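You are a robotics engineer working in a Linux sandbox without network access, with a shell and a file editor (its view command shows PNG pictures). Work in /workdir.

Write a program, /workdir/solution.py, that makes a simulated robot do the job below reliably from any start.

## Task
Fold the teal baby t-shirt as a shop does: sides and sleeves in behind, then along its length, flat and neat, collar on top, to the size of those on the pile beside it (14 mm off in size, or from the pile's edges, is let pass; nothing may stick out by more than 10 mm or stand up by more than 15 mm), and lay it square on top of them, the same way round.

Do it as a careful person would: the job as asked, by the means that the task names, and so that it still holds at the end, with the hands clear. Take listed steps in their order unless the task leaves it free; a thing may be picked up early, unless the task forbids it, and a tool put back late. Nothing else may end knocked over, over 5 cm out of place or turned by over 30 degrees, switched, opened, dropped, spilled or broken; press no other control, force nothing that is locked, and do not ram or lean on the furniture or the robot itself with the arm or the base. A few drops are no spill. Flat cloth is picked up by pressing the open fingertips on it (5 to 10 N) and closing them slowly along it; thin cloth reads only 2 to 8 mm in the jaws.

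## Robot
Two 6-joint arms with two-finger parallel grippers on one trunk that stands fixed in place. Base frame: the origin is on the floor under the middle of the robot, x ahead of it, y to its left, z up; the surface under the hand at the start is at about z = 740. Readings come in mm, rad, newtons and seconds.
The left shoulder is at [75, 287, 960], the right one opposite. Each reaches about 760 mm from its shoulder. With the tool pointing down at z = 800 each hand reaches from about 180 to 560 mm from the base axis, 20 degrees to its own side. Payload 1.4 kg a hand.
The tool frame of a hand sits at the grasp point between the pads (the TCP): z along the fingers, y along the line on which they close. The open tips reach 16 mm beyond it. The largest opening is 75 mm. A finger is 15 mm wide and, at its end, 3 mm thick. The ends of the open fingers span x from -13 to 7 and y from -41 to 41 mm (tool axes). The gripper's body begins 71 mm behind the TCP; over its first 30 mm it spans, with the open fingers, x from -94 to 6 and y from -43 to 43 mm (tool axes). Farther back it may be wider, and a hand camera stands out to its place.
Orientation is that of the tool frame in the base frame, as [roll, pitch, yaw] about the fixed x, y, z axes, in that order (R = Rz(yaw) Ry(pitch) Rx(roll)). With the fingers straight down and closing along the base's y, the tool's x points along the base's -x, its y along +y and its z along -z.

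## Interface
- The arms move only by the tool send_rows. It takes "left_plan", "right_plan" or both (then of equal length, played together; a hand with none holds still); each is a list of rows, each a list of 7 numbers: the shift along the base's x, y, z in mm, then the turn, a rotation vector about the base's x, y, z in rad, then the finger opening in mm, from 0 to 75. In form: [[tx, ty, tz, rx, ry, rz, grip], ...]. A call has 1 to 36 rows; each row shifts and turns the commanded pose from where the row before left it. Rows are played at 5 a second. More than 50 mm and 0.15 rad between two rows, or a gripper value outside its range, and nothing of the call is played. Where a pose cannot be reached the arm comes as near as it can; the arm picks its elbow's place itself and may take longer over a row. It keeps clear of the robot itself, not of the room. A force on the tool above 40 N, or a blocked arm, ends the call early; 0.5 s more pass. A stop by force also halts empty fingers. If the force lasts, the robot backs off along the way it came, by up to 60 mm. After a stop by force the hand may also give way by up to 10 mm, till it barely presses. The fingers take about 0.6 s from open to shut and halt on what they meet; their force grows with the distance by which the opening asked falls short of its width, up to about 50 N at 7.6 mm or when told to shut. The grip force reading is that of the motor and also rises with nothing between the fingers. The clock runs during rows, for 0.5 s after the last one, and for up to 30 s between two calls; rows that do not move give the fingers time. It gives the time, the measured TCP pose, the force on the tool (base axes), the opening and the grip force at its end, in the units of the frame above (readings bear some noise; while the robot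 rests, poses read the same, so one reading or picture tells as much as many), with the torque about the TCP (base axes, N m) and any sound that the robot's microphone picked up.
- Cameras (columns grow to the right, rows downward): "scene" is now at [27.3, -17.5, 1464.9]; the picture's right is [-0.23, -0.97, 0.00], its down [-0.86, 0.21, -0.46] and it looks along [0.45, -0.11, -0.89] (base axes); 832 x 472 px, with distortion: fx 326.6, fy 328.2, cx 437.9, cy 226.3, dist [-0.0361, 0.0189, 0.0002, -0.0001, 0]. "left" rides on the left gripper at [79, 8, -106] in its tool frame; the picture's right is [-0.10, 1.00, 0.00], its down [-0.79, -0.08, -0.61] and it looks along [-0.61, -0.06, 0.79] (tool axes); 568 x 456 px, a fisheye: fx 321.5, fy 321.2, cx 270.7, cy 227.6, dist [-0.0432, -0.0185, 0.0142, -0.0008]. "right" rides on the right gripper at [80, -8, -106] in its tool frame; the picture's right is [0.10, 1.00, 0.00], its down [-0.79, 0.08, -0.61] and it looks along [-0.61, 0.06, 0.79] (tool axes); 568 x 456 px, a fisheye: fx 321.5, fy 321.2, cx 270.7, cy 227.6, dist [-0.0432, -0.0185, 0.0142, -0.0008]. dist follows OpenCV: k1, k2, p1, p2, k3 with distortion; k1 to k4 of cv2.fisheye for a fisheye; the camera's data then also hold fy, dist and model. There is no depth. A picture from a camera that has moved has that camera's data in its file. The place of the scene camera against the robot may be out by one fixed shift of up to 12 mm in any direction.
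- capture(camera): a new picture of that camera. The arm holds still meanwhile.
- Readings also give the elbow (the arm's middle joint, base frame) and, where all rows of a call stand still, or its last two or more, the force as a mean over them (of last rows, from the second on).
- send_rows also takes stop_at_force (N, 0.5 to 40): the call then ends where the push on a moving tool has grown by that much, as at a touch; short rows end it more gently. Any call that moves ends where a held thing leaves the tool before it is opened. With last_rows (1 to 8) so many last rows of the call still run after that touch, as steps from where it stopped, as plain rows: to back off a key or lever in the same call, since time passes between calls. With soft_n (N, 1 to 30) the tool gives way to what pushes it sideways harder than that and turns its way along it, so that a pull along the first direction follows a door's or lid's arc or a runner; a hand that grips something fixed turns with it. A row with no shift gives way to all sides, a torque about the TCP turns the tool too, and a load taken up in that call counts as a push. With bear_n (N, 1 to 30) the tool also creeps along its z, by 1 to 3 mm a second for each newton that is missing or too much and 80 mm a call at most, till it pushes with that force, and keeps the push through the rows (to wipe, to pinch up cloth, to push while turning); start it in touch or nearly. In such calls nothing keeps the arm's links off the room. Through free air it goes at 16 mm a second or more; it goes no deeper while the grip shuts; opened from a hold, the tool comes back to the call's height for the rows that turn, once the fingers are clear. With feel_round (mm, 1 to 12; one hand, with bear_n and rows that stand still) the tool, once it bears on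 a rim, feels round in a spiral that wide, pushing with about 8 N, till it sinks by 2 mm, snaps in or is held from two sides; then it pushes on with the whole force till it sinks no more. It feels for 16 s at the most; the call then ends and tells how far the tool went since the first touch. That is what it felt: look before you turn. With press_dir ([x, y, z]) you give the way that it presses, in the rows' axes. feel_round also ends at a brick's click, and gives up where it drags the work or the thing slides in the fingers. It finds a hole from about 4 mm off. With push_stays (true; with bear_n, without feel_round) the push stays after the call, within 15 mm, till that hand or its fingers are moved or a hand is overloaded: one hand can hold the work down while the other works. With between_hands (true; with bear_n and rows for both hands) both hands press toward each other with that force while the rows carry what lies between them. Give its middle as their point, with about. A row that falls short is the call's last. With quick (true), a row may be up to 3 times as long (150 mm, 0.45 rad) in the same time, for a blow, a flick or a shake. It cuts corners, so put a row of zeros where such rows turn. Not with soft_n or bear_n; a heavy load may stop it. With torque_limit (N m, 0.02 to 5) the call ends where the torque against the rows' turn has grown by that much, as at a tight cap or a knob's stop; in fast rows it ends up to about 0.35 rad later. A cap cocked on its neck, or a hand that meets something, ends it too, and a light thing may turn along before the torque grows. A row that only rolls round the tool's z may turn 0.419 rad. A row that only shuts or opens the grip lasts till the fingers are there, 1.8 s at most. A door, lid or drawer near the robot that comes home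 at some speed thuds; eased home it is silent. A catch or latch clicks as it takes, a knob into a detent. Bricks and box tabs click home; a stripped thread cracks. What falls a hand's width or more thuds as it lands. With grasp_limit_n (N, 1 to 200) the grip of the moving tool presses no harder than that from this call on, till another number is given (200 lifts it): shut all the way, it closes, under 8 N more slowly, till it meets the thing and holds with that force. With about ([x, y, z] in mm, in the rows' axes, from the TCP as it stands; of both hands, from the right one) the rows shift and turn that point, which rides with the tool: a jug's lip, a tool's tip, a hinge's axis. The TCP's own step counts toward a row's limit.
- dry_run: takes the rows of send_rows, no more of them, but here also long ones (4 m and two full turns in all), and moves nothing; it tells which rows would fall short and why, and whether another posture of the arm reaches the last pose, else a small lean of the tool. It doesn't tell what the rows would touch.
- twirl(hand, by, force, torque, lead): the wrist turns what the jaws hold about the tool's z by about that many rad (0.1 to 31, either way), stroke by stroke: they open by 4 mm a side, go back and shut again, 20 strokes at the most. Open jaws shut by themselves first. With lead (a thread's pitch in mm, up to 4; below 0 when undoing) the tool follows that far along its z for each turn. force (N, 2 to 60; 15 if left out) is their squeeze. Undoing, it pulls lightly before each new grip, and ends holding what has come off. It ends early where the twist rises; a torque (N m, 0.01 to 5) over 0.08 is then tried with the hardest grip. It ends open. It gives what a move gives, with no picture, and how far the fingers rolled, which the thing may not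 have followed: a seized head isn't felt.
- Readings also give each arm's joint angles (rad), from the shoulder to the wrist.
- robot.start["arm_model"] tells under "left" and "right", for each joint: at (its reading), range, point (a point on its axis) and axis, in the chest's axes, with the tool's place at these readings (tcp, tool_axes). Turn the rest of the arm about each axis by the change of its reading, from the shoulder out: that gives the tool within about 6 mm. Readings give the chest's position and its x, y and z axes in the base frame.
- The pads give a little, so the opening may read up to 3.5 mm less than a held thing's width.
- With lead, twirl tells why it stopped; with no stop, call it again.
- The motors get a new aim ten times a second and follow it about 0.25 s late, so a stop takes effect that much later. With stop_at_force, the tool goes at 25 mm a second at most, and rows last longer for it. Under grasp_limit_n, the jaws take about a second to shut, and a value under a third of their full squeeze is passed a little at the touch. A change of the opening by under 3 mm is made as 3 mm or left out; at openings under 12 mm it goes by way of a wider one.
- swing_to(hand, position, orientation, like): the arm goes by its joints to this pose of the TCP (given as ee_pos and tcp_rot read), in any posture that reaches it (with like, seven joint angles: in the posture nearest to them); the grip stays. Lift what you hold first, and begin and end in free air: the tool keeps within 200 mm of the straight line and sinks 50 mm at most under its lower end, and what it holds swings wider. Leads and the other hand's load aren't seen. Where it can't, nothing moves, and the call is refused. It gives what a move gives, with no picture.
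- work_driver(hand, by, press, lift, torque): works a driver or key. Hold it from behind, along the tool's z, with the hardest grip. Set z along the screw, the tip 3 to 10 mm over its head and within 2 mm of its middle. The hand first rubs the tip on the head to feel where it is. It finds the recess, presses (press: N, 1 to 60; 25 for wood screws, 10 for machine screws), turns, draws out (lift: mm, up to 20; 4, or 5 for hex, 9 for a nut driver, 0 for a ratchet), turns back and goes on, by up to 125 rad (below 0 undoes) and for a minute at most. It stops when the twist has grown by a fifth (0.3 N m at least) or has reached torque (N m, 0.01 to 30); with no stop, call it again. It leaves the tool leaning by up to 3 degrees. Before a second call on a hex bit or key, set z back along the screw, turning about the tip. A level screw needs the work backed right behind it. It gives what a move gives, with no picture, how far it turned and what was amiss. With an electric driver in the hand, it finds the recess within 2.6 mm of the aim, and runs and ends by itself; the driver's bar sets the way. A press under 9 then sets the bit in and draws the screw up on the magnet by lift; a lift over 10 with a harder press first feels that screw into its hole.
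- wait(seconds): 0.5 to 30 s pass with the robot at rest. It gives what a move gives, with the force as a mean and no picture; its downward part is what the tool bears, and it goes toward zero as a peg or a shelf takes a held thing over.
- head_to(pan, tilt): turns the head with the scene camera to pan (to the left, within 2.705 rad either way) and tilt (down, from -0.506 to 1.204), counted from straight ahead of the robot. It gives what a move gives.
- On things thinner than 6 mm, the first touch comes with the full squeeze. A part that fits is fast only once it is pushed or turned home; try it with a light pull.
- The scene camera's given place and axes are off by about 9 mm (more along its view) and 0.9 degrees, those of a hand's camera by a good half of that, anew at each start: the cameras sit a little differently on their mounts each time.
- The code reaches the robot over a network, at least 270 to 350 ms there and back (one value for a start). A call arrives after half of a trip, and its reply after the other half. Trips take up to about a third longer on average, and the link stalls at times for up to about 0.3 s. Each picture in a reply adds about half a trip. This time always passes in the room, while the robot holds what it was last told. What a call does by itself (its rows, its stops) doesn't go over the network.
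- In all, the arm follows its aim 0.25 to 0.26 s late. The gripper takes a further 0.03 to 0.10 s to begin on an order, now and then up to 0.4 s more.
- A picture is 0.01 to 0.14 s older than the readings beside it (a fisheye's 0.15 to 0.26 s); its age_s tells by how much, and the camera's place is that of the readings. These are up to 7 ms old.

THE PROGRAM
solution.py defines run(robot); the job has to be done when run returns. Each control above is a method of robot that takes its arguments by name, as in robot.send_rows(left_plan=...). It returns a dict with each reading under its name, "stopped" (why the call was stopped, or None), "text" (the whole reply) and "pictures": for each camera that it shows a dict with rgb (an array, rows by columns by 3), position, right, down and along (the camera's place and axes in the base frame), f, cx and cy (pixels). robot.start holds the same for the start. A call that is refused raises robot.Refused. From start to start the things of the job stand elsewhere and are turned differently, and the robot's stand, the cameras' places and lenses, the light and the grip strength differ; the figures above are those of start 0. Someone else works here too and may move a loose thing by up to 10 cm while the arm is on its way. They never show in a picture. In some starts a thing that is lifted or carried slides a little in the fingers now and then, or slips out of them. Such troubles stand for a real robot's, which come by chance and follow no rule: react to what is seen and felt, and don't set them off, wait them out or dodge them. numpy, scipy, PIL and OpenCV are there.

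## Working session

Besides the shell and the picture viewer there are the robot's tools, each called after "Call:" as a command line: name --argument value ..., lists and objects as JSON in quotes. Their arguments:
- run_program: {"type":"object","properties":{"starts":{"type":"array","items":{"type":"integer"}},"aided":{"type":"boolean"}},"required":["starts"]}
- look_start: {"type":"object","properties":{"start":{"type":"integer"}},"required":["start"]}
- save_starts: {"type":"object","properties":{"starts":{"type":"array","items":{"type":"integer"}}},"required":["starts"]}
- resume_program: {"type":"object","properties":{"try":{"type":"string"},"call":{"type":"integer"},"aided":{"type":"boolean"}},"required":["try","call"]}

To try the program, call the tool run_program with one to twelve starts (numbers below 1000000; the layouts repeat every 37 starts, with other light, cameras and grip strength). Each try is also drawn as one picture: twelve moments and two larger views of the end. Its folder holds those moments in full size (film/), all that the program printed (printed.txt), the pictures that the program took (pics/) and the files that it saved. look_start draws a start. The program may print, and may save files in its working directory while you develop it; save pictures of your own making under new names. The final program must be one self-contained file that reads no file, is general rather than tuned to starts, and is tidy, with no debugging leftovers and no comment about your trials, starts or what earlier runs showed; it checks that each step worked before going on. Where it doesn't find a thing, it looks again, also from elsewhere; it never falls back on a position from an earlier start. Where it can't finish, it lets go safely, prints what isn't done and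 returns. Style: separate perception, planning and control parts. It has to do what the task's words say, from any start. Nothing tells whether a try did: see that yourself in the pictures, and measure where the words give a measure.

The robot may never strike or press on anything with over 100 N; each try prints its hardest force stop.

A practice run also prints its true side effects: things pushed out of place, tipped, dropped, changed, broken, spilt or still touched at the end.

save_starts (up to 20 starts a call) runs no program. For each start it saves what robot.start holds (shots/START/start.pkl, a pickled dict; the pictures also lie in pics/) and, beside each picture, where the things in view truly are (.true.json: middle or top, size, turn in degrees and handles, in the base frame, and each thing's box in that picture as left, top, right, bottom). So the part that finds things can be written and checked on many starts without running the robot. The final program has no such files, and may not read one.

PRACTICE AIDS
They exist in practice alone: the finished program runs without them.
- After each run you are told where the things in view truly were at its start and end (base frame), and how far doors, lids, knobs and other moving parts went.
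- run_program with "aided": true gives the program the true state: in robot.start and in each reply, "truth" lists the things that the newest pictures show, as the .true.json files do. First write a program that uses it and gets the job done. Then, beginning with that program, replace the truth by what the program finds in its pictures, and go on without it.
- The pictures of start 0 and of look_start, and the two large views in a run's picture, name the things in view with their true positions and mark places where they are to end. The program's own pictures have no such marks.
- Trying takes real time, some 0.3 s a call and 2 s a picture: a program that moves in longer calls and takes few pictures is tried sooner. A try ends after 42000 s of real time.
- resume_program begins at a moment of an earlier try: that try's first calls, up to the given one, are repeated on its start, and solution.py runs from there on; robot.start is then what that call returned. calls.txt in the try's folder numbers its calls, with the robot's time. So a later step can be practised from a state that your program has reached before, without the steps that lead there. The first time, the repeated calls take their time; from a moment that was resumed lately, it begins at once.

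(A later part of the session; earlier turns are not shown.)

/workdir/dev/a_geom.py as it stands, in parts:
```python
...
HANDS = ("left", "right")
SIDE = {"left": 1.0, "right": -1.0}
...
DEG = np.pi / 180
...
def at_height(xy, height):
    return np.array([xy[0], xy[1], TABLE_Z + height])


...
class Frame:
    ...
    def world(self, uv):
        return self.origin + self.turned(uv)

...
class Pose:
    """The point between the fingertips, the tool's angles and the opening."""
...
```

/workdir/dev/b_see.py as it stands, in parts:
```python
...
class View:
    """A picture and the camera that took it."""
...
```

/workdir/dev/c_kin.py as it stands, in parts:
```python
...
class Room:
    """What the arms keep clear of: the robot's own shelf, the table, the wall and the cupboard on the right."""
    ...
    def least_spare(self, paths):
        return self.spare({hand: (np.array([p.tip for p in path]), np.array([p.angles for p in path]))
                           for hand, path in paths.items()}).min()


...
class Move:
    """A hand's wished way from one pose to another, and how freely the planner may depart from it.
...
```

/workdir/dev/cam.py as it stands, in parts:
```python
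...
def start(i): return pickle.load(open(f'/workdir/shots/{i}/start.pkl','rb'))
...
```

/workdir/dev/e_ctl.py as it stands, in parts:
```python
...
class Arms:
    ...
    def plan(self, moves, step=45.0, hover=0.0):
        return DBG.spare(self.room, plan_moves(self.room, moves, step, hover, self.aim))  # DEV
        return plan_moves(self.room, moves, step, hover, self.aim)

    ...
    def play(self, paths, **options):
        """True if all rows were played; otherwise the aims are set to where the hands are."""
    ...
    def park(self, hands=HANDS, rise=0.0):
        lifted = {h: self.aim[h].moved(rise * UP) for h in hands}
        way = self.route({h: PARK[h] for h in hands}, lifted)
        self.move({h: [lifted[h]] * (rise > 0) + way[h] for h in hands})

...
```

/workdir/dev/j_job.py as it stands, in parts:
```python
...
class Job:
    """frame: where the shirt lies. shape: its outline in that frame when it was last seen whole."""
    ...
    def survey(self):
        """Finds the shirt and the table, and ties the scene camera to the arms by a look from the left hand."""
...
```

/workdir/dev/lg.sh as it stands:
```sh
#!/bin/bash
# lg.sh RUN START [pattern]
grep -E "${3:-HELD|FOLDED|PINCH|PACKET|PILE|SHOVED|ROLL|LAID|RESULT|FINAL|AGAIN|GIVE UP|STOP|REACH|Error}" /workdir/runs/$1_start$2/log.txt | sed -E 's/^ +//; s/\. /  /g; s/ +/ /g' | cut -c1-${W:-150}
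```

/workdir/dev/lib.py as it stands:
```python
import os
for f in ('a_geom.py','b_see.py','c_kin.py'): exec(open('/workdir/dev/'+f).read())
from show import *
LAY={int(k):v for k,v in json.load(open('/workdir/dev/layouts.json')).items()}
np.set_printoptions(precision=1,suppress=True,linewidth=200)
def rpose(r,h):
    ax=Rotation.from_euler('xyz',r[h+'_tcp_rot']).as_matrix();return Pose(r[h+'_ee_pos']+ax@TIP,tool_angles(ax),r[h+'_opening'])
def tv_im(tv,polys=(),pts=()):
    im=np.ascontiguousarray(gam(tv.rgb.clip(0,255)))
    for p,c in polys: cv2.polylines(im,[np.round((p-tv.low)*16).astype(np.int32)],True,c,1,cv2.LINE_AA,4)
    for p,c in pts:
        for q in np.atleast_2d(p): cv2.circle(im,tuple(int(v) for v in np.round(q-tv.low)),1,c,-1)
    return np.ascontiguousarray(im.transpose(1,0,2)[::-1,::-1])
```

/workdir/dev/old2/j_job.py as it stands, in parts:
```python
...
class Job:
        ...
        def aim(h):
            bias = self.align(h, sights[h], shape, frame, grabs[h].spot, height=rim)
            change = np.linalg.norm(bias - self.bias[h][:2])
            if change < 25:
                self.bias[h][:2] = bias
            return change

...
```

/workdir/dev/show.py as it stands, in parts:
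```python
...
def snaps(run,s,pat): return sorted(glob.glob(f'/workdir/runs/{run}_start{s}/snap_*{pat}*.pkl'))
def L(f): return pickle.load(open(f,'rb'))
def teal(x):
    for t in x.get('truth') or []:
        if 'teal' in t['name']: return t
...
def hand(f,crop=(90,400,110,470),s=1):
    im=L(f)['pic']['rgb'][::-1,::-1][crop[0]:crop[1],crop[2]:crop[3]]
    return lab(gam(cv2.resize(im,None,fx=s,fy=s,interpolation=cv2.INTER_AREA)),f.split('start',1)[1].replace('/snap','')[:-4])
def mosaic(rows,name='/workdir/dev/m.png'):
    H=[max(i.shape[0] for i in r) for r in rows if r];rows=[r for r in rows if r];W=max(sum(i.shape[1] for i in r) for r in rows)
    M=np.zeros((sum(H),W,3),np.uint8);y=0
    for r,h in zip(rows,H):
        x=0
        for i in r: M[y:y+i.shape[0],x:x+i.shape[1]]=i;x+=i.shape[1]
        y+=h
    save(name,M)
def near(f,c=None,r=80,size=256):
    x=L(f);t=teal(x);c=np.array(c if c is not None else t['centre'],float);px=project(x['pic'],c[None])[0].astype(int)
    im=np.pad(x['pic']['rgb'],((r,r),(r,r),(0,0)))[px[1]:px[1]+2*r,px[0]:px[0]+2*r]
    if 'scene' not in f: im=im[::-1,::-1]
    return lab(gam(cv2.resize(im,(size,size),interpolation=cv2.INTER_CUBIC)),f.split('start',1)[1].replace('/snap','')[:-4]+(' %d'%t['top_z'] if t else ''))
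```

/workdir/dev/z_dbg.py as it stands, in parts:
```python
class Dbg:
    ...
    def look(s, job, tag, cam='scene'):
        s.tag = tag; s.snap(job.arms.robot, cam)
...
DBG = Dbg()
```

```bash
cd /workdir/dev; for s in 5 6 8 9 11 14 16 24 26 30 33 35; do echo "== $s"; ./lg.sh 027 $s 'FOLDED|PINCH|PACKET|SLID|SHORT|LAID|FINAL|AGAIN|STOP|REACH' | sed -E 's/PINCH left/pL/; s/PINCH right/pR/; s/ yaw / y/; s/ lean / l/; s/ open [0-9.]+//; s/FOLDED (l|r)[a-z]+/F\1/; s/PACKET/PK/; s/\.[0-9]([] ])/\1/3g' | cut -c1-70 | tr '\n' ';'; echo; done
```

```text
== 5
pL 0 1.5 y17 l27;pR 0 3.0 y28 l41;Fl [80.8 88.2] max 90.2;pR 0 1.9 y-23 l26;pL 0 2.3 y-27 l22;Fr [85.3 75.1] max 86.0;SLID [-124.4 3.2];pL 0 1.9 y-36 l20;pR 0 2.7 y24 l18;pL 1 0.0 y-36 l20;pL 2 0.0 y-36 l20;AGAIN the fingers get no hold of the cloth;pL 0 0.0 y-35 l21;pR 0 2.3 y23 l18;pL 1 0.0 y-35 l21;pL 2 1.1 y-35 l21;AGAIN the fingers get no hold of the cloth;pL 0 1.1 y-35 l20;pR 0 2.3 y23 l18;pL 1 0.0 y-35 l20;pL 2 0.0 y-35 l20;AGAIN the fingers get no hold of the cloth;
== 6
pL 0 3.2 y16 l0;pR 0 3.6 y54 l7;Fl [74 75.2] max 76.4;pR 0 1.9 y-33 l28;pL 0 1.9 y-45 l2;Fr [83.4 83.5] max 91.1;pL 0 4.2 y-26 l28;pR 0 1.5 y4 l39;pR 1 1.5 y4 l39;pR 2 2.2 y4 l39;PK [340 32.8] -182.9 [173 212];
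== 8
pL 0 1.7 y18 l-4;pR 0 2.1 y63 l9;Fl [79.3 81.7] max 82.4;pR 0 2.5 y-36 l19;pL 0 2.3 y-46 l-4;Fr [78.6 71.1] max 80.4;pL 0 3.4 y-27 l27;pR 0 0.4 y12 l33;pR 1 0.0 y12 l33;pR 2 1.5 y12 l33;AGAIN the fingers get no hold of the cloth;pL 0 3.4 y-27 l27;pR 0 1.5 y9 l33;pR 1 2.1 y9 l33;PK [323.9 65.9] -189 [178 178];PK [323.7 66 ] -188.9 [177 178];PK [363 129.5] -9.5 [180 178];PK [363 129.6] -9.5 [180 179.];SHORT 0;pL 0 4.4 y-2 l5;pR 0 3.6 y-15 l5;pR 1 4.0 y-15 l5;LAID [ 4.1 -12.7] 2 [166 196];LAID [ 3.6 -1.9] 3 [165 193];LAID [ 1.9 -10.7] 2 [166 210];LAID [ 3.2 -13.9] 4 [173 212];FINAL [ -88.9 -122.2] [85 95] off 49.2;
== 9
SLID [46.6 3.8];pL 0 1.9 y28 l3;pR 0 1.9 y29 l-6;Fl [75.1 77.2] max 78.1;pR 0 1.5 y-24 l38;pL 0 1.9 y-55 l6;Fr [79.2 82.1] max 83.2;pL 0 4.2 y-18 l33;pR 0 0.0 y26 l38;pR 1 1.9 y26 l38;PK [328.2 -24 ] -179.4 [182 191];PK [328.7 -24 ] -179.3 [181 191];PK [408.3 63.1] 12 [179 190];PK [408.5 63.5] 11 [179 190];SHORT 0;pL 0 5.3 y12 l2;pR 0 1.9 y-7 l7;pR 1 1.9 y-7 l7;pR 2 2.7 y-7 l7;AGAIN the fingers get no hold of the cloth;PK [409.7 64 ] 15.0 [181 190];SHORT 0;pL 0 2.7 y15 l2;pR 0 1.9 y-3 l7;pL 1 2.7 y15 l2;pR 1 1.9 y-3 l7;pL 2 2.3 y15 l2;pR 2 2.3 y-3 l7;AGAIN the fingers get no hold of the cloth;PK [412.5 61.9] 17 [183 182];SHORT 0;pL 0 3.4 y17 l2;pR 0 1.9 y-1 l7;pL 1 2.7 y17 l2;pR 1 1.9 y-1 l7;pL 2 3.0 y17 l2;pR 2 2.3 y-1 l7;AGAIN the fingers get no hold of the cloth;
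== 11
SLID [44 -2.7];pL 0 1.7 y25 l23;pR 0 2.7 y53 l0;Fl [76.1 85 ] max 86.0;pR 0 0.9 y-19 l39;pL 0 2.1 y42 l-26;REACH ["right hand out of reach, approached as far as the arm can: row;REACH ["right hand out of reach, approached as far as the arm can: row;pR 1 1.7 y-19 l39;REACH ['left hand out of reach, approached as far as the arm can: row ;CARRY STOPPED 32 35;Fr [73.6 72.6] max 83.5;t142.5 w3490 n14 bear |l tip [543 20 744] err [4.9 0 3] r[-1 -1 -0] F ;pL 0 2.7 y-22 l42;pR 0 2.5 y-8 l39;PK [332.5 -49.9] -187 [179 211];
== 14
pL 0 4.0 y28 l2;pR 0 2.7 y30 l1;Fl [80.8 77.6] max 82.0;pR 0 2.1 y-2 l18;pL 0 3.0 y53 l-24;Fr [53.7 88.9] max 98.0;SLID [-43.9 11 ];pL 0 2.9 y-33 l27;pR 0 1.7 y25 l18;pR 1 1.5 y25 l18;pR 2 1.5 y25 l18;AGAIN the fingers get no hold of the cloth;pL 0 2.5 y-34 l27;pR 0 1.5 y23 l18;pR 1 1.9 y23 l18;PK [343.2 -45.3] -191 [176 179];PK [343.2 -45.4] -191 [176 179];PK [440.2 34.8] 5 [175 181];PK [440.2 34.9] 5 [175 181];SHORT 0;pL 0 3.8 y8 l1;pR 0 3.8 y-7 l5;pL 1 3.6 y8 l1;pR 1 3.0 y-7 l5;pR 2 3.4 y-7 l5;LAID [ -4.1 -72.5] -30 [140 331];LAID [-10.2 -10.9] -11 [156 224];REACH ['right hand out of reach, approached as far as the arm can: row;REACH ['right hand out of reach, approached as far as the arm can: row;LAID [-58.3 -42.7] 42 [275 208];
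== 16
pL 0 5.3 y20 l4;pR 0 2.2 y38 l20;Fl [80 78.5] max 80.8;pR 0 0.4 y-36 l19;pL 0 2.0 y-13 l16;pR 1 2.1 y-36 l19;REACH ['left hand out of reach, approached as far as the arm can: row ;CARRY STOPPED 17 18;REACH ['left hand out of reach, approached as far as the arm can: row ;REACH ['left hand out of reach, approached as far as the arm can: row ;Fr [74.9 85.8] max 93.4;SLID [-51.5 12.9];pL 0 2.9 y-31 l19;pR 0 2.0 y9 l39;pR 1 2.0 y9 l39;PK [330.4 61.1] -179 [171 199];
== 24
pL 0 2.2 y16 l16;pR 0 1.6 y31 l35;Fl [75.9 80.1] max 81.6;pR 0 0.0 y-24 l7;pL 0 1.9 y-18 l9;REACH ["right hand out of reach, approached as far as the arm can: row;REACH ["right hand out of reach, approached as far as the arm can: row;pR 1 1.6 y-24 l7;Fr [88.8 96.3] max 99.2;SLID [-82.6 -5.5];pL 0 3.5 y-26 l18;pR 0 4.2 y31 l26;PK [339.3 124.4] -178 [188 195 ];PK [339.3 124.4] -178 [188 195];PK [419.2 161.4] 0 [199 196];PK [419.2 161.4] 0 [199 196];SHORT 36;pL 0 4.8 y10 l6;pR 0 2.9 y-22 l7;pR 1 3.5 y-22 l7;pR 2 3.8 y-22 l7;LAID [ -5.6 -53.5] -21 [143 236];LAID [-11.5 -57.4] -7 [148 226.];REACH ['right hand out of reach, approached as far as the arm can: row;REACH ['right hand out of reach, approached as far as the arm can: row;LAID [-10.7 -47.2] -11 [140 257 ];LAID [-11.6 -9.7] -8 [141 277];LAID [-9.1 0.2] -4 [145 280];LAID [-12.7 -5.6] -4 [150 268];LAID [-17.8 -8.2] -3 [161 264];FINAL [ -98.9 -139.9] [ 67 122] off 101.6;
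== 26
pL 0 3.0 y24 l2;pR 0 2.2 y38 l8;Fl [76.9 78.6] max 79.3;REACH ["left hand out of reach, approached as far as the arm can: row ;AGAIN a hand was stopped on its way;pR 0 1.9 y-21 l41;pL 0 3.0 y-45 l14;Fr [83.2 81.1] max 85.0;SLID [-29.5 7.4];pL 0 4.1 y-22 l20;pR 0 3.0 y19 l18;PK [343.9 15.8] -178 [170 174];PK [343.9 15.8] -178 [170 174];PK [377.5 122.1] 0 [176 173];PK [377.5 122.1] 0 [176 173];SHORT 0;t202.5 w4190 n17 bear |l tip [387 191 750] err [-1.2 6 6] r[-0 0 -0] F;pL 0 4.4 y7 l2;pR 0 4.1 y-15 l6;pR 1 4.4 y-15 l6;LAID [ 4.7 -4.2] 0 [172 174];LAID [ 1.4 -0.9] 0 [170 176];LAID [-0 -6.9] 0.6 [171 175.];LAID [ 0.1 -10.2] -0 [173 173];FINAL [-87.2 -97.4] [87 76] off 15.9;
== 30
pL 0 1.5 y18 l18;pR 0 0.0 y56 l22;pR 1 0.0 y56 l22;pR 2 0.0 y56 l22;AGAIN the fingers get no hold of the cloth;pL 0 2.4 y16 l20;pR 0 0.0 y27 l25;pR 1 0.0 y27 l25;pR 2 0.0 y27 l25;AGAIN the fingers get no hold of the cloth;pL 0 2.6 y16 l20;pR 0 0.0 y28 l26;pR 1 0.0 y28 l26;pR 2 0.0 y28 l26;AGAIN the fingers get no hold of the cloth;
== 33
pL 0 1.8 y22 l7;pR 0 1.8 y19 l-1;Fl [79 81.7] max 82.6;pR 0 1.8 y-19 l11;pL 0 2.4 y-48 l25;Fr [73.8 79 ] max 79.5;SLID [-53.5 13.4];REACH ['left hand out of reach, approached as far as the arm can: row ;AGAIN a hand was stopped on its way;REACH ['left hand out of reach, approached as far as the arm can: row ;pL 0 2.4 y-29 l27;pR 0 2.8 y29 l18;PK [ 339.1 -104.5] -181 [173 174];PK [ 338.6 -104.7] -180 [173 174];PK [381.3 -38.8] -7 [176 169];PK [381.2 -38.8] -7 [176 169];SHORT 0;pL 0 6.3 y-7 l0;pR 0 5.9 y-7 l2;LAID [ -0.3 -12.4] -2 [163 186];LAID [-0.9 -6.8] -1 [163 200];LAID [-1 -7.4] -2.2 [165 208];LAID [-0.6 -6.5] -2 [168 206];FINAL [ -84.4 -110.4] [85 96] off 43.8;
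== 35
SLID [51.9 -1.9];pL 0 3.4 y25 l12;pR 0 3.4 y51 l-4;Fl [74.3 71.1] max 76.1;pR 0 2.1 y-21 l9;pL 0 2.1 y-64 l5;Fr [82.4 90.9] max 94.8;pL 0 3.2 y-21 l40;pR 0 0.0 y18 l34;pR 1 2.5 y18 l34;PK [322.5 -51.4] -183 [192 213];
```

```bash
cd /workdir/dev; cat > t6.py <<'E'
from lib import *
import sys
run=sys.argv[1];pat=sys.argv[2];k=int(sys.argv[3]);size=int(sys.argv[4]);ims=[]
for s in sys.argv[5:]:
    f=snaps(run,int(s),pat)
    if len(f)>(k if k>=0 else -k-1): ims.append(near(f[k],r=62 if 'scene' in f[k] else 170,size=size))
n=1400//size
mosaic([ims[i:i+n] for i in range(0,len(ims),n)])
E
python3 t6.py 027 packet 0 340 5 6 8 9 11 14 16 24 26 30 33 35
```

```text
(no output)
```

View /workdir/dev/m.png

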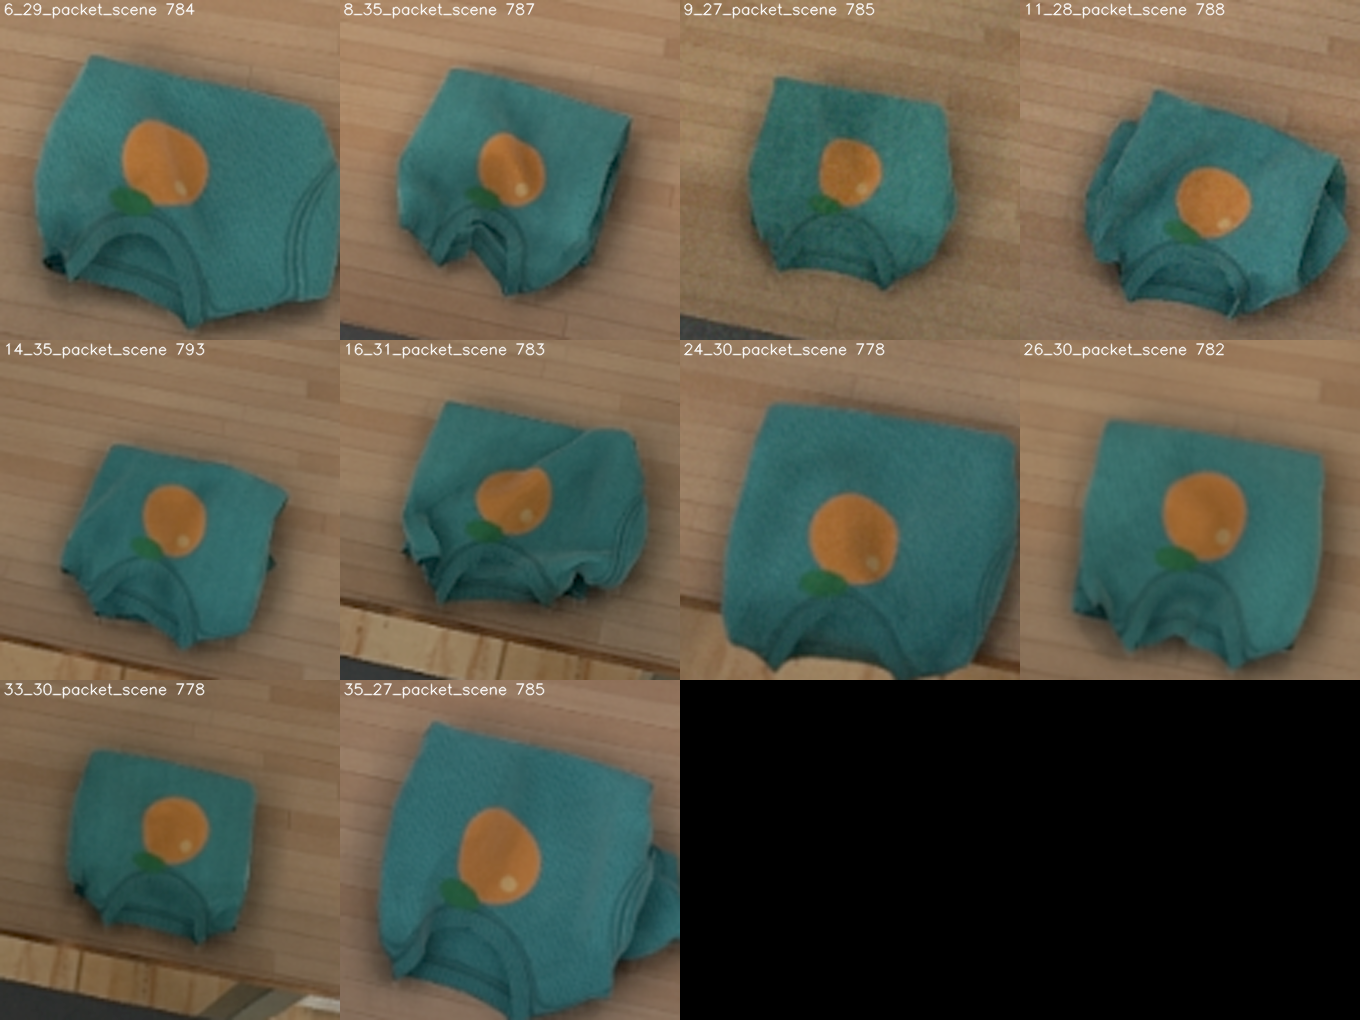

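```bash
cd /workdir/dev; ls /workdir/runs/027_start6/*.pkl | xargs -n1 basename | sed 's/snap_//; s/.pkl//' | tr '\n' ' '; cat > t7.py <<'E'
from lib import *
import sys,re
def seq(run,s): return snaps(run,s,'')
rows=[]
for s in map(int,sys.argv[1:]):
    F=seq('027',s);il=[i for i,f in enumerate(F) if 'lifted_left' in f]
    end=il[0] if il else len(F)
    loc=[i for i,f in enumerate(F[:end]) if 'locate' in f][-1]
    row=[near(F[loc],r=105,size=230)]
    for pat,k in (('hover_left',0),('hover_right',0),('shut_left',-1),('shut_right',-1)):
        c=[f for f in F[loc:end] if pat in f]
        if c: row.append(hand(c[k],crop=(90,370,130,450),s=.82))
    rows.append(row)
mosaic(rows)
E
python3 t7.py 6 8 14 16 26 5
```

```text
01_start_scene 02_hover_left 03_hover_scene 04_locate_scene 05_locate_scene 06_hover_left 07_hover_right 08_pinched_scene 09_held_scene 10_folded_scene 11_locate_scene 12_hover_right 13_hover_left 14_pinched_scene 15_held_scene 16_folded_scene 17_locate_scene 18_hover_left 19_hover_right 20_hover_scene 21_shut_left 22_shut_right 23_shut_right 24_shut_right 25_lifted_left 26_lifted_right 27_drawn_scene 28_laidover_scene 29_packet_scene 
```

View /workdir/dev/m.png

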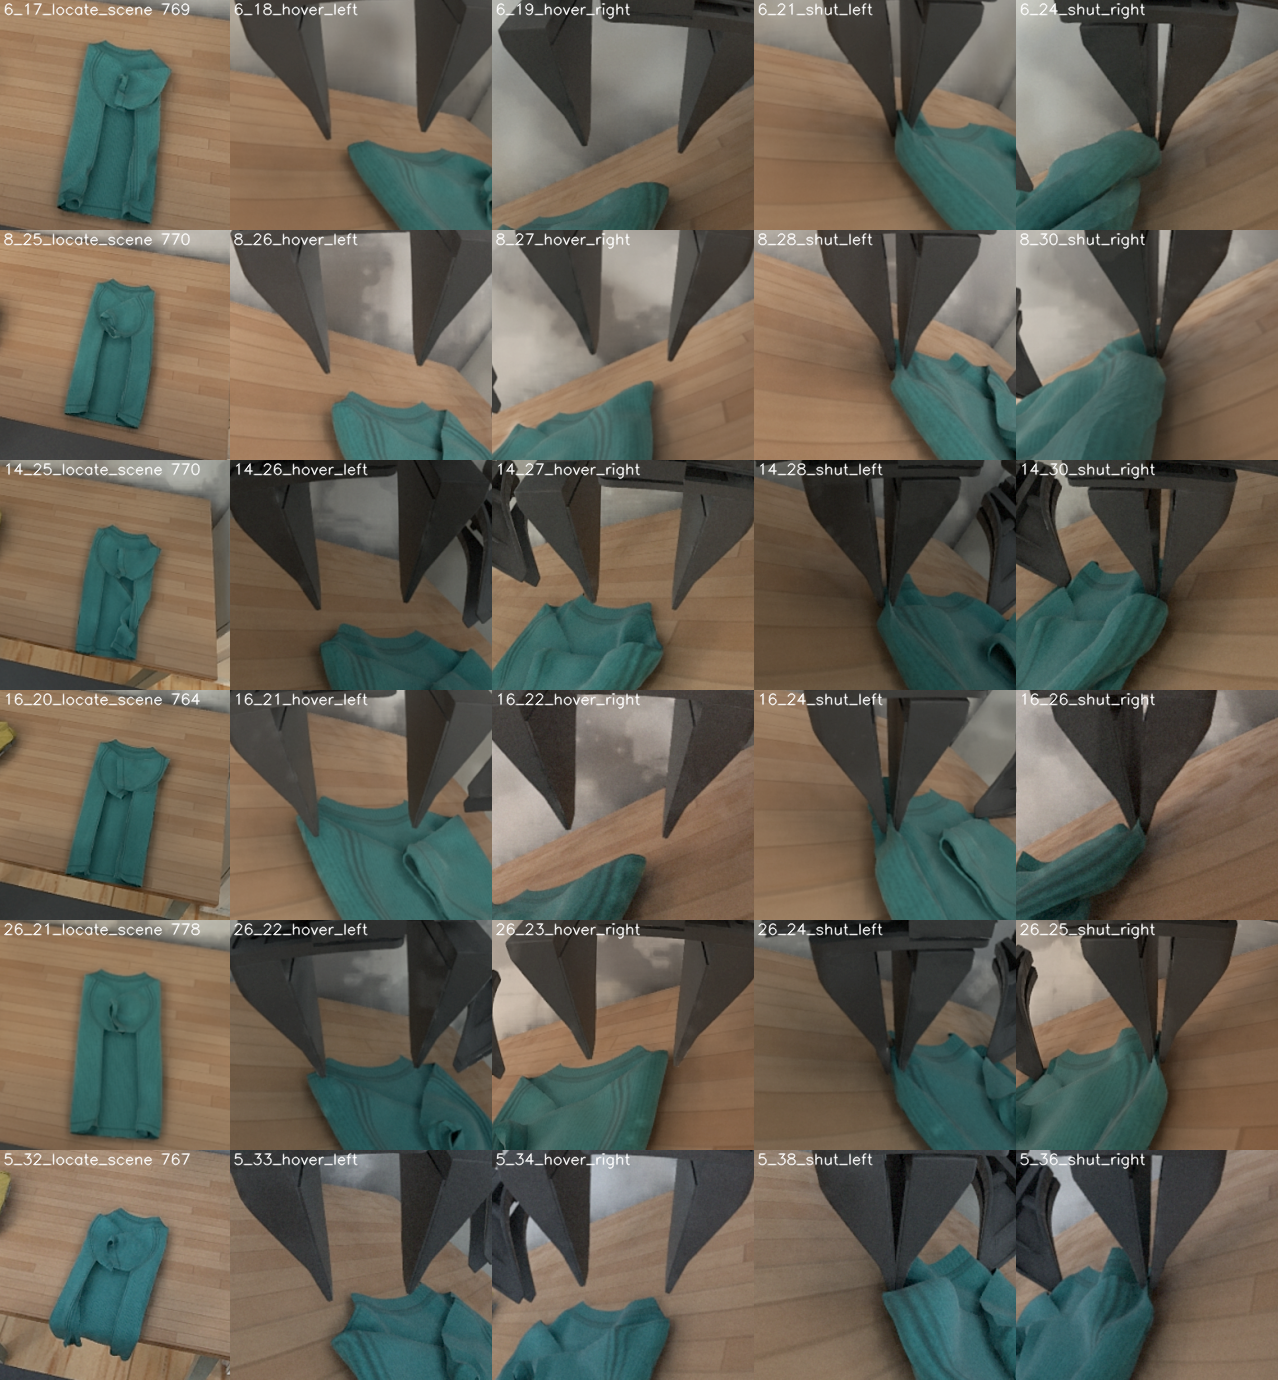

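```bash
cd /workdir/dev; for s in 6 8 9 14 16 26 5 35; do echo "== $s"; awk '/FOLDED right/{f=1} /PACKET/{f=0} f' /workdir/runs/027_start$s/log.txt | grep -E "align|PINCH" | head -7 | sed -E 's/^ +//; s/ +/ /g; s/align /a/; s/ share/ sh/; s/ scale/ sc/; s/turn /t/; s/ yaw.*//' | tr '\n' ';'; echo; done; echo; echo == 30; head -42 /workdir/runs/027_start30/log.txt | grep -vE "TRUE (start|hover)" | sed -E 's/ +/ /g' | cut -c1-210 | tail -28
```

```text
== 6
aleft [ 16.4 -12.1] t1.0 sh 100 sc 101 z 2.3;aright [-4.1 -9.9] t1.9 sh 94 sc 96 z 1.2;aleft [ 7.2 -2.7] t1.4 sh 100 sc 104 z 8.6;aright [ -6.1 -10.9] t1.5 sh 95 sc 96 z 2.0;PINCH left 0 4.2;PINCH right 0 1.5;PINCH right 1 1.5;
== 8
aleft [2.5 0.1] t-2.8 sh 100 sc 104 z 3.8;aright [-13.2 -18. ] t5.1 sh 69 sc 104 z -3.8;aleft [ 3.6 -1. ] t-3.0 sh 100 sc 104 z 3.0;aright [-10.1 -17.4] t5.2 sh 71 sc 104 z -5.2;PINCH left 0 3.4;PINCH right 0 0.4;PINCH right 1 0.0;
== 9
aleft [0.5 4.7] t-3.4 sh 96 sc 104 z 4.7;aright [15.7 -1.2] t7.2 sh 78 sc 96 z -1.0;aleft [1.1 4.3] t-3.5 sh 96 sc 104 z 4.3;aright [ -3.6 -14.4] t3.0 sh 86 sc 96 z 6.3;PINCH left 0 4.2;PINCH right 0 0.0;PINCH right 1 1.9;
== 14
aleft [4.2 2.8] t-1.1 sh 100 sc 100 z 10.6;aright [ 5.4 13.2] t-2.4 sh 85 sc 96 z 4.3;aleft [3.6 3.2] t-1.0 sh 99 sc 100 z 10.9;aright [ 3.3 11.3] t-2.6 sh 84 sc 96 z 6.5;PINCH left 0 2.9;PINCH right 0 1.7;PINCH right 1 1.5;
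== 16
aleft [29.6 -7. ] t-1.3 sh 100 sc 100 z 5.0;aright [30.1 18.5] t7.2 sh 73 sc 104 z 3.3;aleft [25.6 -3. ] t-1.0 sh 100 sc 102 z 8.9;aright [ 5.6 -1.6] t5.5 sh 78 sc 96 z 12.2;PINCH left 0 2.9;PINCH right 0 2.0;PINCH right 1 2.0;
== 26
aleft [-0.9 -1.5] t2.9 sh 100 sc 103 z 8.5;aright [2.3 6.9] t-0.4 sh 100 sc 100 z 1.3;aleft [-0.1 -1.8] t2.7 sh 100 sc 103 z 7.9;aright [-4.3 1.4] t-1.2 sh 100 sc 103 z 6.4;PINCH left 0 4.1;PINCH right 0 3.0;
== 5
aleft [ 1.9 -10.9] t4.2 sh 100 sc 96 z 2.7;aright [-1.6 4.8] t4.5 sh 100 sc 102 z 1.5;aleft [-3. -4.3] t4.8 sh 100 sc 98 z 9.0;aright [-7.7 -0.6] t3.0 sh 100 sc 101 z 6.8;PINCH left 0 1.9;PINCH right 0 2.7;PINCH left 1 0.0;
== 35
aleft [-1.4 0. ] t-3.5 sh 77 sc 96 z 4.8;aright [ 9.7 -0.5] t2.2 sh 95 sc 99 z -0.8;aleft [-4.5 1.9] t-3.4 sh 77 sc 96 z 6.2;aright [ -3.3 -12. ] t0.6 sh 99 sc 102 z 5.4;PINCH left 0 3.2;PINCH right 0 0.0;PINCH right 1 2.5;

== 30
 align right [ 14.4 -39.6] turn -3.0 share 99 scale 96 z 1.0
 t22.0 w73 n4 |l tip [592 231 753] err [-0.1 -0 1.9] r[-0 0 -0] F [-9 2 1] op 25.1 |r tip [349 180 753] err [ 1.8 -1.1 1.9] r[ 0 -0 -0] F [3 4 0] op 40.0 
 t25.5 w123 n21 stop |l tip [593 231 741] err [ 0.5 -0.1 18.6] r[-0 0 -0] F [-5 -0 3] op 25.1 touch
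 t29.7 w205 n21 stop |r tip [349 179 733] err [ 1.6 -1.9 10.9] r[-0 -0 -1] F [-3 -5 1] op 40.0 touch
 align left [2.4 0.3] turn 1.0 share 78 scale 103 z -0.4
 align right [ 19.7 -33.6] turn -2.5 share 99 scale 96 z -8.1
 t33.1 w279 n13 bear |l tip [600 224 739] err [ 3 2.6 -1.8] r[ 1 -1 -0] F [-8 2 9] op 1.5 |r tip [351 182 731] err [-9.5 9.6 -2.5] r[2 2 0] F [-2 4 8] op 0.0 
PINCH left 0 1.5 yaw 18 lean 18 open 25.0
PINCH right 0 0.0 yaw 56 lean 22 open 39.0
 t35.1 w325 n2 |r tip [355 179 733] err [-5.6 7.5 -1.4] r[2 1 0] F [-1 0 1] op 12.1 
 t36.7 w367 n4 |r tip [348 180 741] err [-0.6 -0.2 -0.4] r[-0 -0 0] F [-4 -7 2] op 43.1 
 t39.4 w453 n21 stop |r tip [349 180 733] err [ 0.4 0.2 20.9] r[-0 -0 0] F [5 8 1] op 43.1 touch
 t42.9 w571 n14 bear |r tip [361 172 731] err [-1.5 2 -0.8] r[ 0 0 -0] F [2 2 8] op 0.0 
PINCH right 1 0.0 yaw 56 lean 22 open 43.0
 t45.0 w631 n2 |r tip [360 175 733] err [-2.5 4.5 -1.1] r[ 1 0 -0] F [-0 1 -1] op 12.1 
 t46.5 w670 n4 |r tip [349 180 744] err [-0 0.6 1 ] r[ 0 -0 0] F [-4 -6 3] op 47.1 
 t49.8 w781 n21 stop |r tip [349 180 734] err [-0 0.6 20.8] r[ 0 -0 0] F [-1 -1 2] op 47.1 touch
 t53.4 w943 n15 bear |r tip [365 169 731] err [ 0.2 0.5 -0.6] r[-0 -0 -0] F [ 0 -1 11] op 0.0 
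PINCH right 2 0.0 yaw 56 lean 22 open 47.0
AGAIN the fingers get no hold of the cloth
 t55.4 w1027 n4 |l tip [600 225 744] err [3.3 3.9 4.9] r[ 1 -1 -0] F [ 1 0 -3] op 24.4 |r tip [359 175 734] err [-6.3 6.1 2.3] r[ 1 1 -0] F [-5 -4 3] op 23.8 
 t56.8 w1084 n4 |l tip [600 225 790] err [2.8 3.9 5.6] r[ 1 -1 -0] F [-2 -0 -2] op 24.4 |r tip [362 169 772] err [-2.8 0.5 -4.2] r[ 0 1 -0] F [ 2 1 -2] op 24.0 
 SPARE -1 HH 0/14 shut
 t61.1 w1096 n14 |l tip [269 423 973] err [4.2 2.7 7.9] r[ 1 -1 0] F [-5 -2 -3] op 39.6 |r tip [ 204 -234 975] err [-0.6 0.9 0.2] r[ 1 0 -0] F [-1 2 -3] op 40.0 
 TRUE locate [[524, 44, 742], 757, [683, 34, 742]] pile [549, 410, -5]
locate [1.5 5.1] -4.5 96
 t66.4 w1114 n16 |l tip [597 240 771] err [ 1.6 2.3 10.2] r[ 1 -1 -0] F [2 0 1] op 26.4 |r tip [357 192 755] err [-1.3 1.2 1.7] r[ 0 1 -0] F [1 2 2] op 34.1 
 align left [ 8.7 -1.5] turn -0.6 share 79 scale 101 z -2.3
```

```bash
cd /workdir/dev; ls /workdir/runs/027_start30/*.pkl | xargs -n1 basename | sed 's/snap_//; s/.pkl//' | tr '\n' ' '; grep -E "shift|align|locate \[" /workdir/runs/027_start30/log.txt; cat > t5.py <<'E'
from lib import *
F=snaps('027',30,'')
f=[x for x in F if 'hover_scene' in x][1];x=L(f);v=View(x['pic']);v.place+=[*SH,0] if 0 else 0
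ims=[hand([x for x in F if 'hover_right' in x][0],crop=(0,456,0,568),s=.8),hand([x for x in F if 'shut_right' in x][0],crop=(0,456,0,568),s=.8),near(f,c=teal(x)['own_corners'][1],r=70,size=420)]
mosaic([ims]);print(rpose(x['reading'],'right').tip,x['reading']['right_joint angles'],teal(x)['own_corners'])
E
python3 t5.py
```

```text
01_start_scene 02_hover_left 03_hover_scene 04_locate_scene 05_locate_scene 06_hover_left 07_hover_right 08_hover_scene 09_shut_right 10_shut_right 11_shut_right 12_locate_scene 13_hover_left 14_hover_right 15_hover_scene 16_shut_right 17_shut_right 18_shut_right 19_locate_scene 20_hover_left 21_hover_right 22_hover_scene 23_shut_right 24_shut_right 25_shut_right    align left [-18.2 -11. ] turn 3.9 share 91 scale 104 z 1.0
shift [-18.2 -11.   16.8] room [ 768.8 -198. ]
   TRUE locate [[522, 39, 742], 749, [682, 27, 742]] pile [549, 410, -5]
locate [-17.8 -12.5] -4.7 92
   TRUE locate [[522, 39, 742], 749, [682, 27, 742]] pile [549, 410, -5]
locate [ 0.  -0.1] -4.7 100
   align left [1.1 0.2] turn 0.8 share 77 scale 104 z 1.0
   align right [ 14.4 -39.6] turn -3.0 share 99 scale 96 z 1.0
   align left [2.4 0.3] turn 1.0 share 78 scale 103 z -0.4
   align right [ 19.7 -33.6] turn -2.5 share 99 scale 96 z -8.1
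   TRUE locate [[524, 44, 742], 757, [683, 34, 742]] pile [549, 410, -5]
locate [1.5 5.1] -4.5 96
   align left [ 8.7 -1.5] turn -0.6 share 79 scale 101 z -2.3
   align right [ 24.6 -33.3] turn 2.8 share 97 scale 96 z -10.1
   align left [ 5.9 -1.4] turn -1.0 share 78 scale 104 z 0.6
   align right [ 20.8 -34.4] turn 2.3 share 97 scale 96 z -6.2
   TRUE locate [[525, 49, 742], 757, [684, 42, 742]] pile [549, 410, -5]
locate [1.  2.4] -3.8 96
   align left [12.8 -5.1] turn -4.8 share 84 scale 99 z -2.4
   align right [ 27.5 -32.2] turn 3.4 share 96 scale 96 z -12.8
   align left [10.5 -4.9] turn -4.7 share 85 scale 101 z -0.2
   align right [ 22.8 -33.6] turn 2.6 share 97 scale 96 z -8.0
[348.3 177.6 765.5] [1.033, 1.127, 0.0, 0.894, 0.74, 1.599, 0.058] [[330.0, -82.0, 742.0], [350.0, 186.0, 745.0], [624.0, 241.0, 743.0], [594.0, -176.0, 743.0]]
```

View /workdir/dev/m.png

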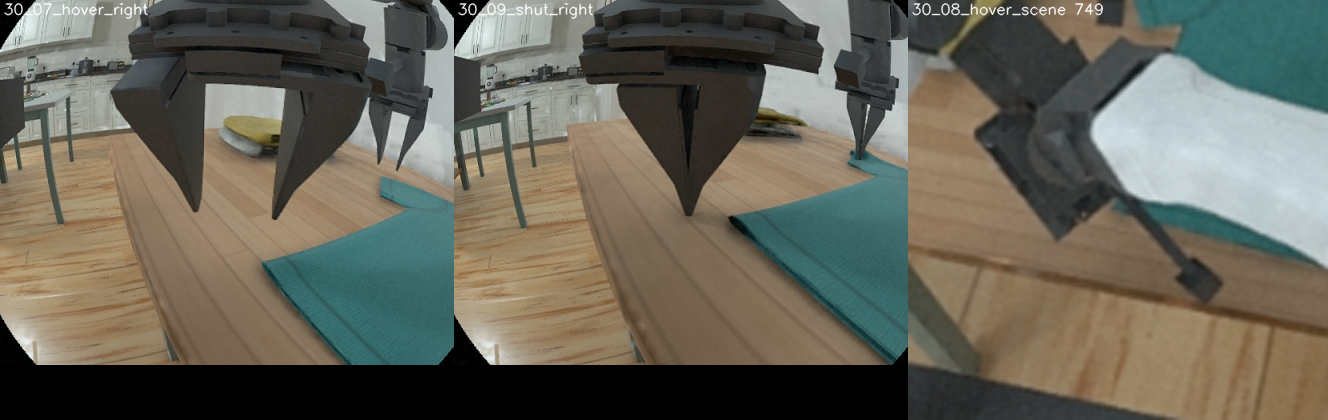

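```bash
cd /workdir/dev; for r in 013_start0 014_start12 015_start12 016_start12 017_start12 018_start12 019_start12 020_start0 021_start0 022_start0; do echo -n "$r: "; ls /workdir/runs/$r/*.pkl | xargs -n1 basename | sed -E 's/snap_[0-9]+_//; s/.pkl//; s/_scene//' | uniq | tail -12 | tr '\n' ' '; echo; done; ls old* x_* 2>/dev/null | tr '\n' ' '; cat > t5.py <<'E'
from lib import *
ims=[]
for s in (0,1,12,16,23,25,31,35,5,8,9):
    F=snaps('020',s,'packet_scene')
    if F: ims.append(near(F[0],r=62,size=230))
for s in (0,1,12,16,23,25,31,35,5,8,9):
    F=snaps('020',s,'scene')
    ims.append(near(F[-1],r=62,size=230))
mosaic([ims[i:i+6] for i in range(0,len(ims),6)])
E
python3 t5.py
```

```text
013_start0: probe 
014_start12: shut_left way0 way0_right way1 way1_right way2 way2_right way3 way3_right over_left end_right end 
015_start12: way1 way1_right way2 way2_right way3 way3_right way4 way4_right over_left end_right end top_left 
016_start12: way3 way3_right over_left end_right end end1 end1_right end2 end2_right end3 end3_right top_left 
017_start12: way2 way2_right way3 way3_right over_left end_right end end1 end1_right end2 end2_right top_left 
018_start12: way0 way0_right way1 way1_right way2 way2_right way3 way3_right over_left end_right end top_left 
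019_start12: way2 way2_right way3 way3_right over_left end_right end end1 end1_right end2 end2_right top_left 
020_start0: pile packet shoved pile packet hover_left shut_left laid packet pat packet side_right 
021_start0: probe locate hover_left hover_right shut_left shut_right shut_left shut_right shut_left shut_right 
022_start0: packet hover_left hover_right shut_left shut_right scooped air air_left laid packet side_right packet 
old_c_kin12.py old_d_plan12.py old_exp11.py old_exp12.py old_exp8.py old_exp9.py x_exp.py x_pin.py x_probe.py x_probe2.py x_res.py x_turn.py  old2: a_geom.py b_see.py c_kin.py d_plan.py e_ctl.py j_job.py x_res.py  old3: a_geom.py b_see.py c_kin.py d_plan.py e_ctl.py fake.py j_job.py z_dbg.py 
```

View /workdir/dev/m.png

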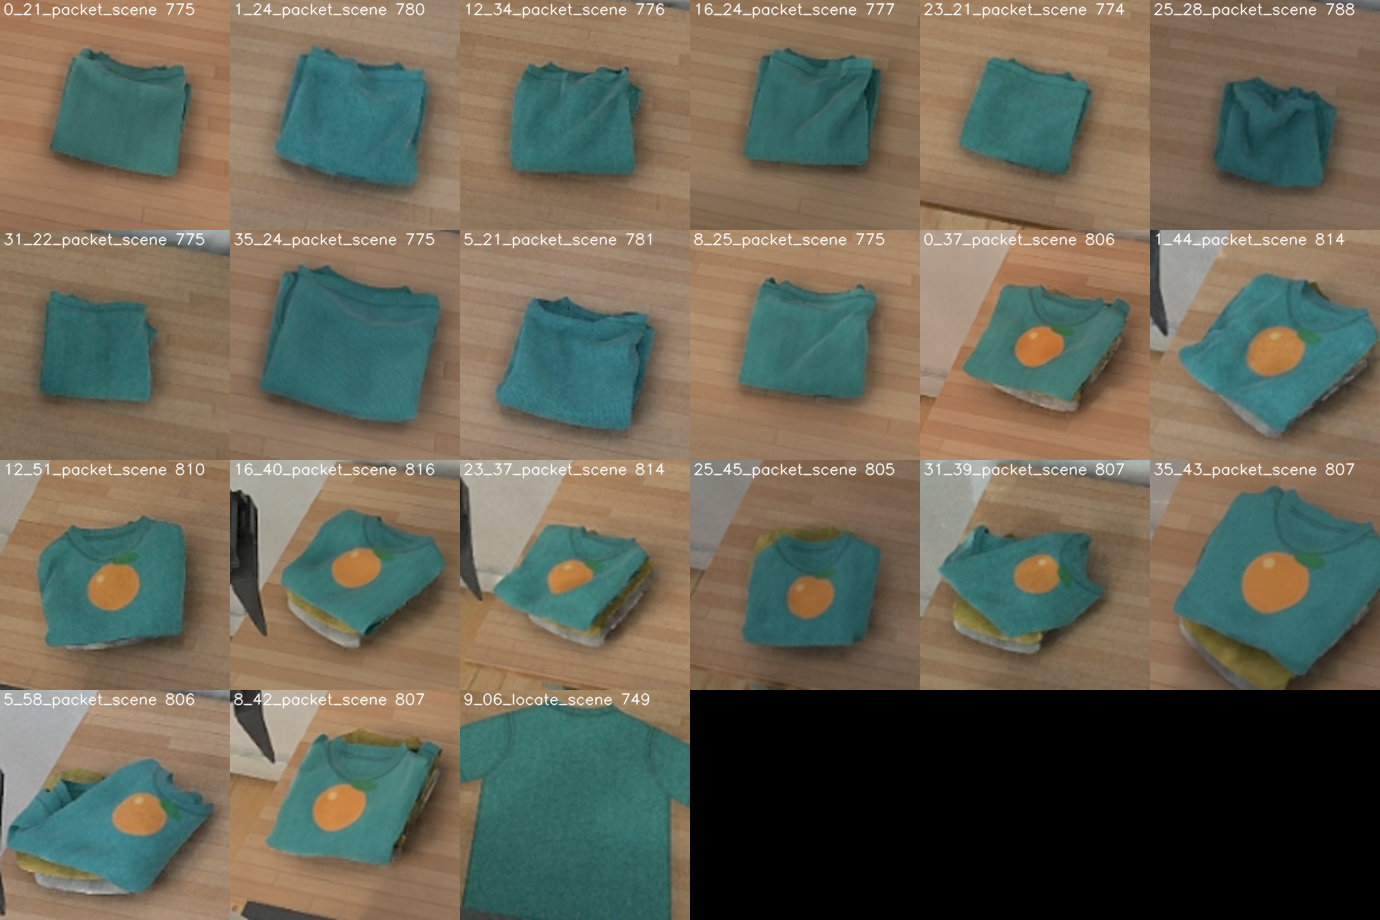

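```bash
cd /workdir/dev; cat > t5.py <<'E'
from lib import *
rows=[]
for s in (33,26,8,24):
    F=snaps('027',s,'');i=[k for k,f in enumerate(F) if 'scooped' in f][-1]
    pre=F[:i];row=[hand([f for f in pre if 'hover_right' in f][-1],crop=(90,400,110,470),s=.64),hand([f for f in pre if 'shut_right' in f][-1],crop=(90,400,110,470),s=.64)]
    L_=[f for f in F[i:] if 'laid' in f]
    row+=[near(f,r=70,size=200) for f in (L_[0],L_[1],L_[-1])]
    S=[f for f in F if 'side' in f]
    if S: row.append(near(S[0],r=70,size=200))
    rows.append(row)
mosaic(rows)
E
python3 t5.py
```

```text
(no output)
```

View /workdir/dev/m.png

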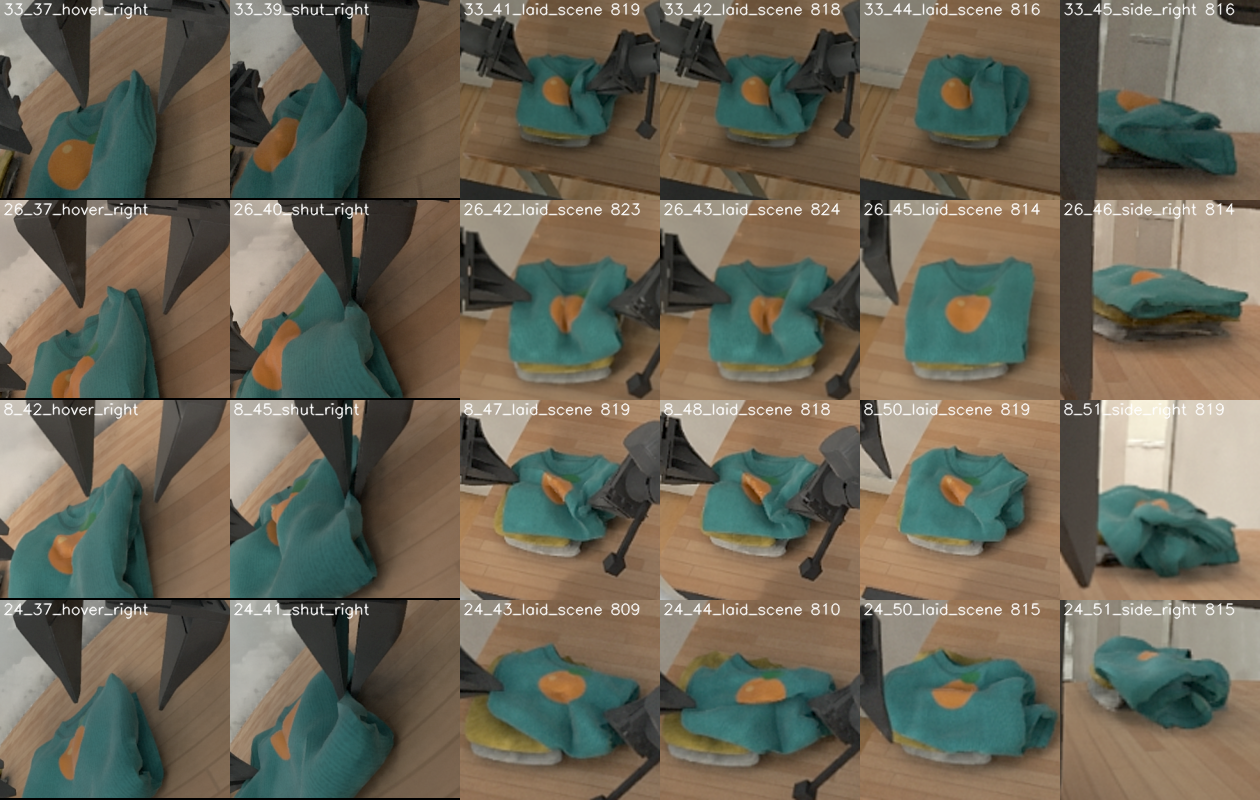

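```bash
cd /workdir/dev; cat > x_cal.py <<'E'


def run(robot):
    job = Job(robot); arms = job.arms
    try:
        arms.park(); DBG.tag = 'start'
        K, edges = job.eyes.survey(); arms.room = Room(edges[0] - 25, edges[1] + 15)
        u0 = max(0, 255 - K.origin[0])
        for hand in HANDS:
            k = SIDE[hand]
            for n, (u, v, z, yaw, lean, tilt) in enumerate([
                    (u0, 60, 110, -10, -5, 0), (u0 + 30, 170, 90, -45, 0, 0), (u0 + 30, -110, 90, 20, -10, 0), (220, 230, 100, -90, 0, 0),
                    (210, 160, 90, 10, -20, 0), (130, 0, 120, 0, -20, 0), (130, 70, 80, 0, 0, -45), (130, -40, 90, 0, -5, 25),
                    (240, 60, 90, -30, -10, -30), (u0 + 60, 130, 90, -90, 0, -35), (150, -130, 100, -10, 5, 0), (u0, 60, 110, -10, -5, 0),
                    (u0 + 10, -170, 100, 45, 0, 0), (u0 + 40, 0, 70, 0, 0, 0)]):
                p = Pose(at_height(K.world([u, k * v]), z), [k * yaw * DEG, lean * DEG, k * tilt * DEG], 60)
                path = arms.plan({hand: Move(arms.aim[hand], p, free_goal=(.3, .3, .3), roam=45)})
                if arms.room.least_spare({hand: path[hand][1:]}) < -3: DBG.p('skip', hand, n); continue
                if arms.play({hand: path[hand][1:] + path[hand][-1:] * 2}): DBG.look(job, 'c%02d' % n, hand)
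            arms.park([hand])
    except Exception as e:
        import traceback
        DBG.p(traceback.format_exc()); print('failed', repr(e))
E
./mk.sh a_geom.py b_see.py c_kin.py d_plan.py e_ctl.py z_dbg.py j_job.py x_cal.py; python3 fake.py 5 11 8; grep -hE "skip|Error" /tmp/fk/{5,11,8}/log.txt | tr '\n' ';'; python3 -c "
from lib import *
m=start(0)['arm_model'];print(m['left'])"
```

```text
built
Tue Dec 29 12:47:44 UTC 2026
5 t 110 cpu 4 worst (7, 'rReach', 67, 1) box [-267. -592.] [ 122. -187.]
11 t 111 cpu 9 worst (4, 'rFurn', 2, 5) box [ -54. -550.] [ 328. -138.]
8 t 110 cpu 9 worst (4, 'lReach', 42, 12) box [-158. -574.] [ 204. -154.]
{'at': [0.71506, 0.196, 0.0, 1.45456, 1.48859, 1.56434, 0.7114], 'range': [[-2.58309, 3.01942], [-1.53589, 2.05949], [0.0, 0.0], [0.03491, 3.05433], [-1.53589, 1.53589], [0.03491, 3.10669], [-2.05949, 2.05949]], 'point': [[60.0, 300.0, -40.9], [75.1, 286.9, 0.0], [75.1, 286.9, 0.0], [113.9, 253.2, 258.9], [301.9, 89.9, 299.3], [331.9, 63.9, 225.4], [302.0, 89.6, 190.0]], 'axis': [[0.0, 0.0, -1.0], [0.6556, 0.7551, 0.0], [0.0, 0.0, 0.0], [0.6556, 0.7551, 0.0], [0.6556, 0.7551, 0.0], [0.7551, -0.6556, 0.0026], [0.0023, 0.0066, 1.0]], 'slides': [False, False, False, False, False, False, False], 'tcp': [257.7, 88.9, 59.1], 'tool_axes': [[-1.0, 0.0036, 0.0023], [0.0036, 1.0, -0.0066], [-0.0023, -0.0066, -1.0]]}
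```

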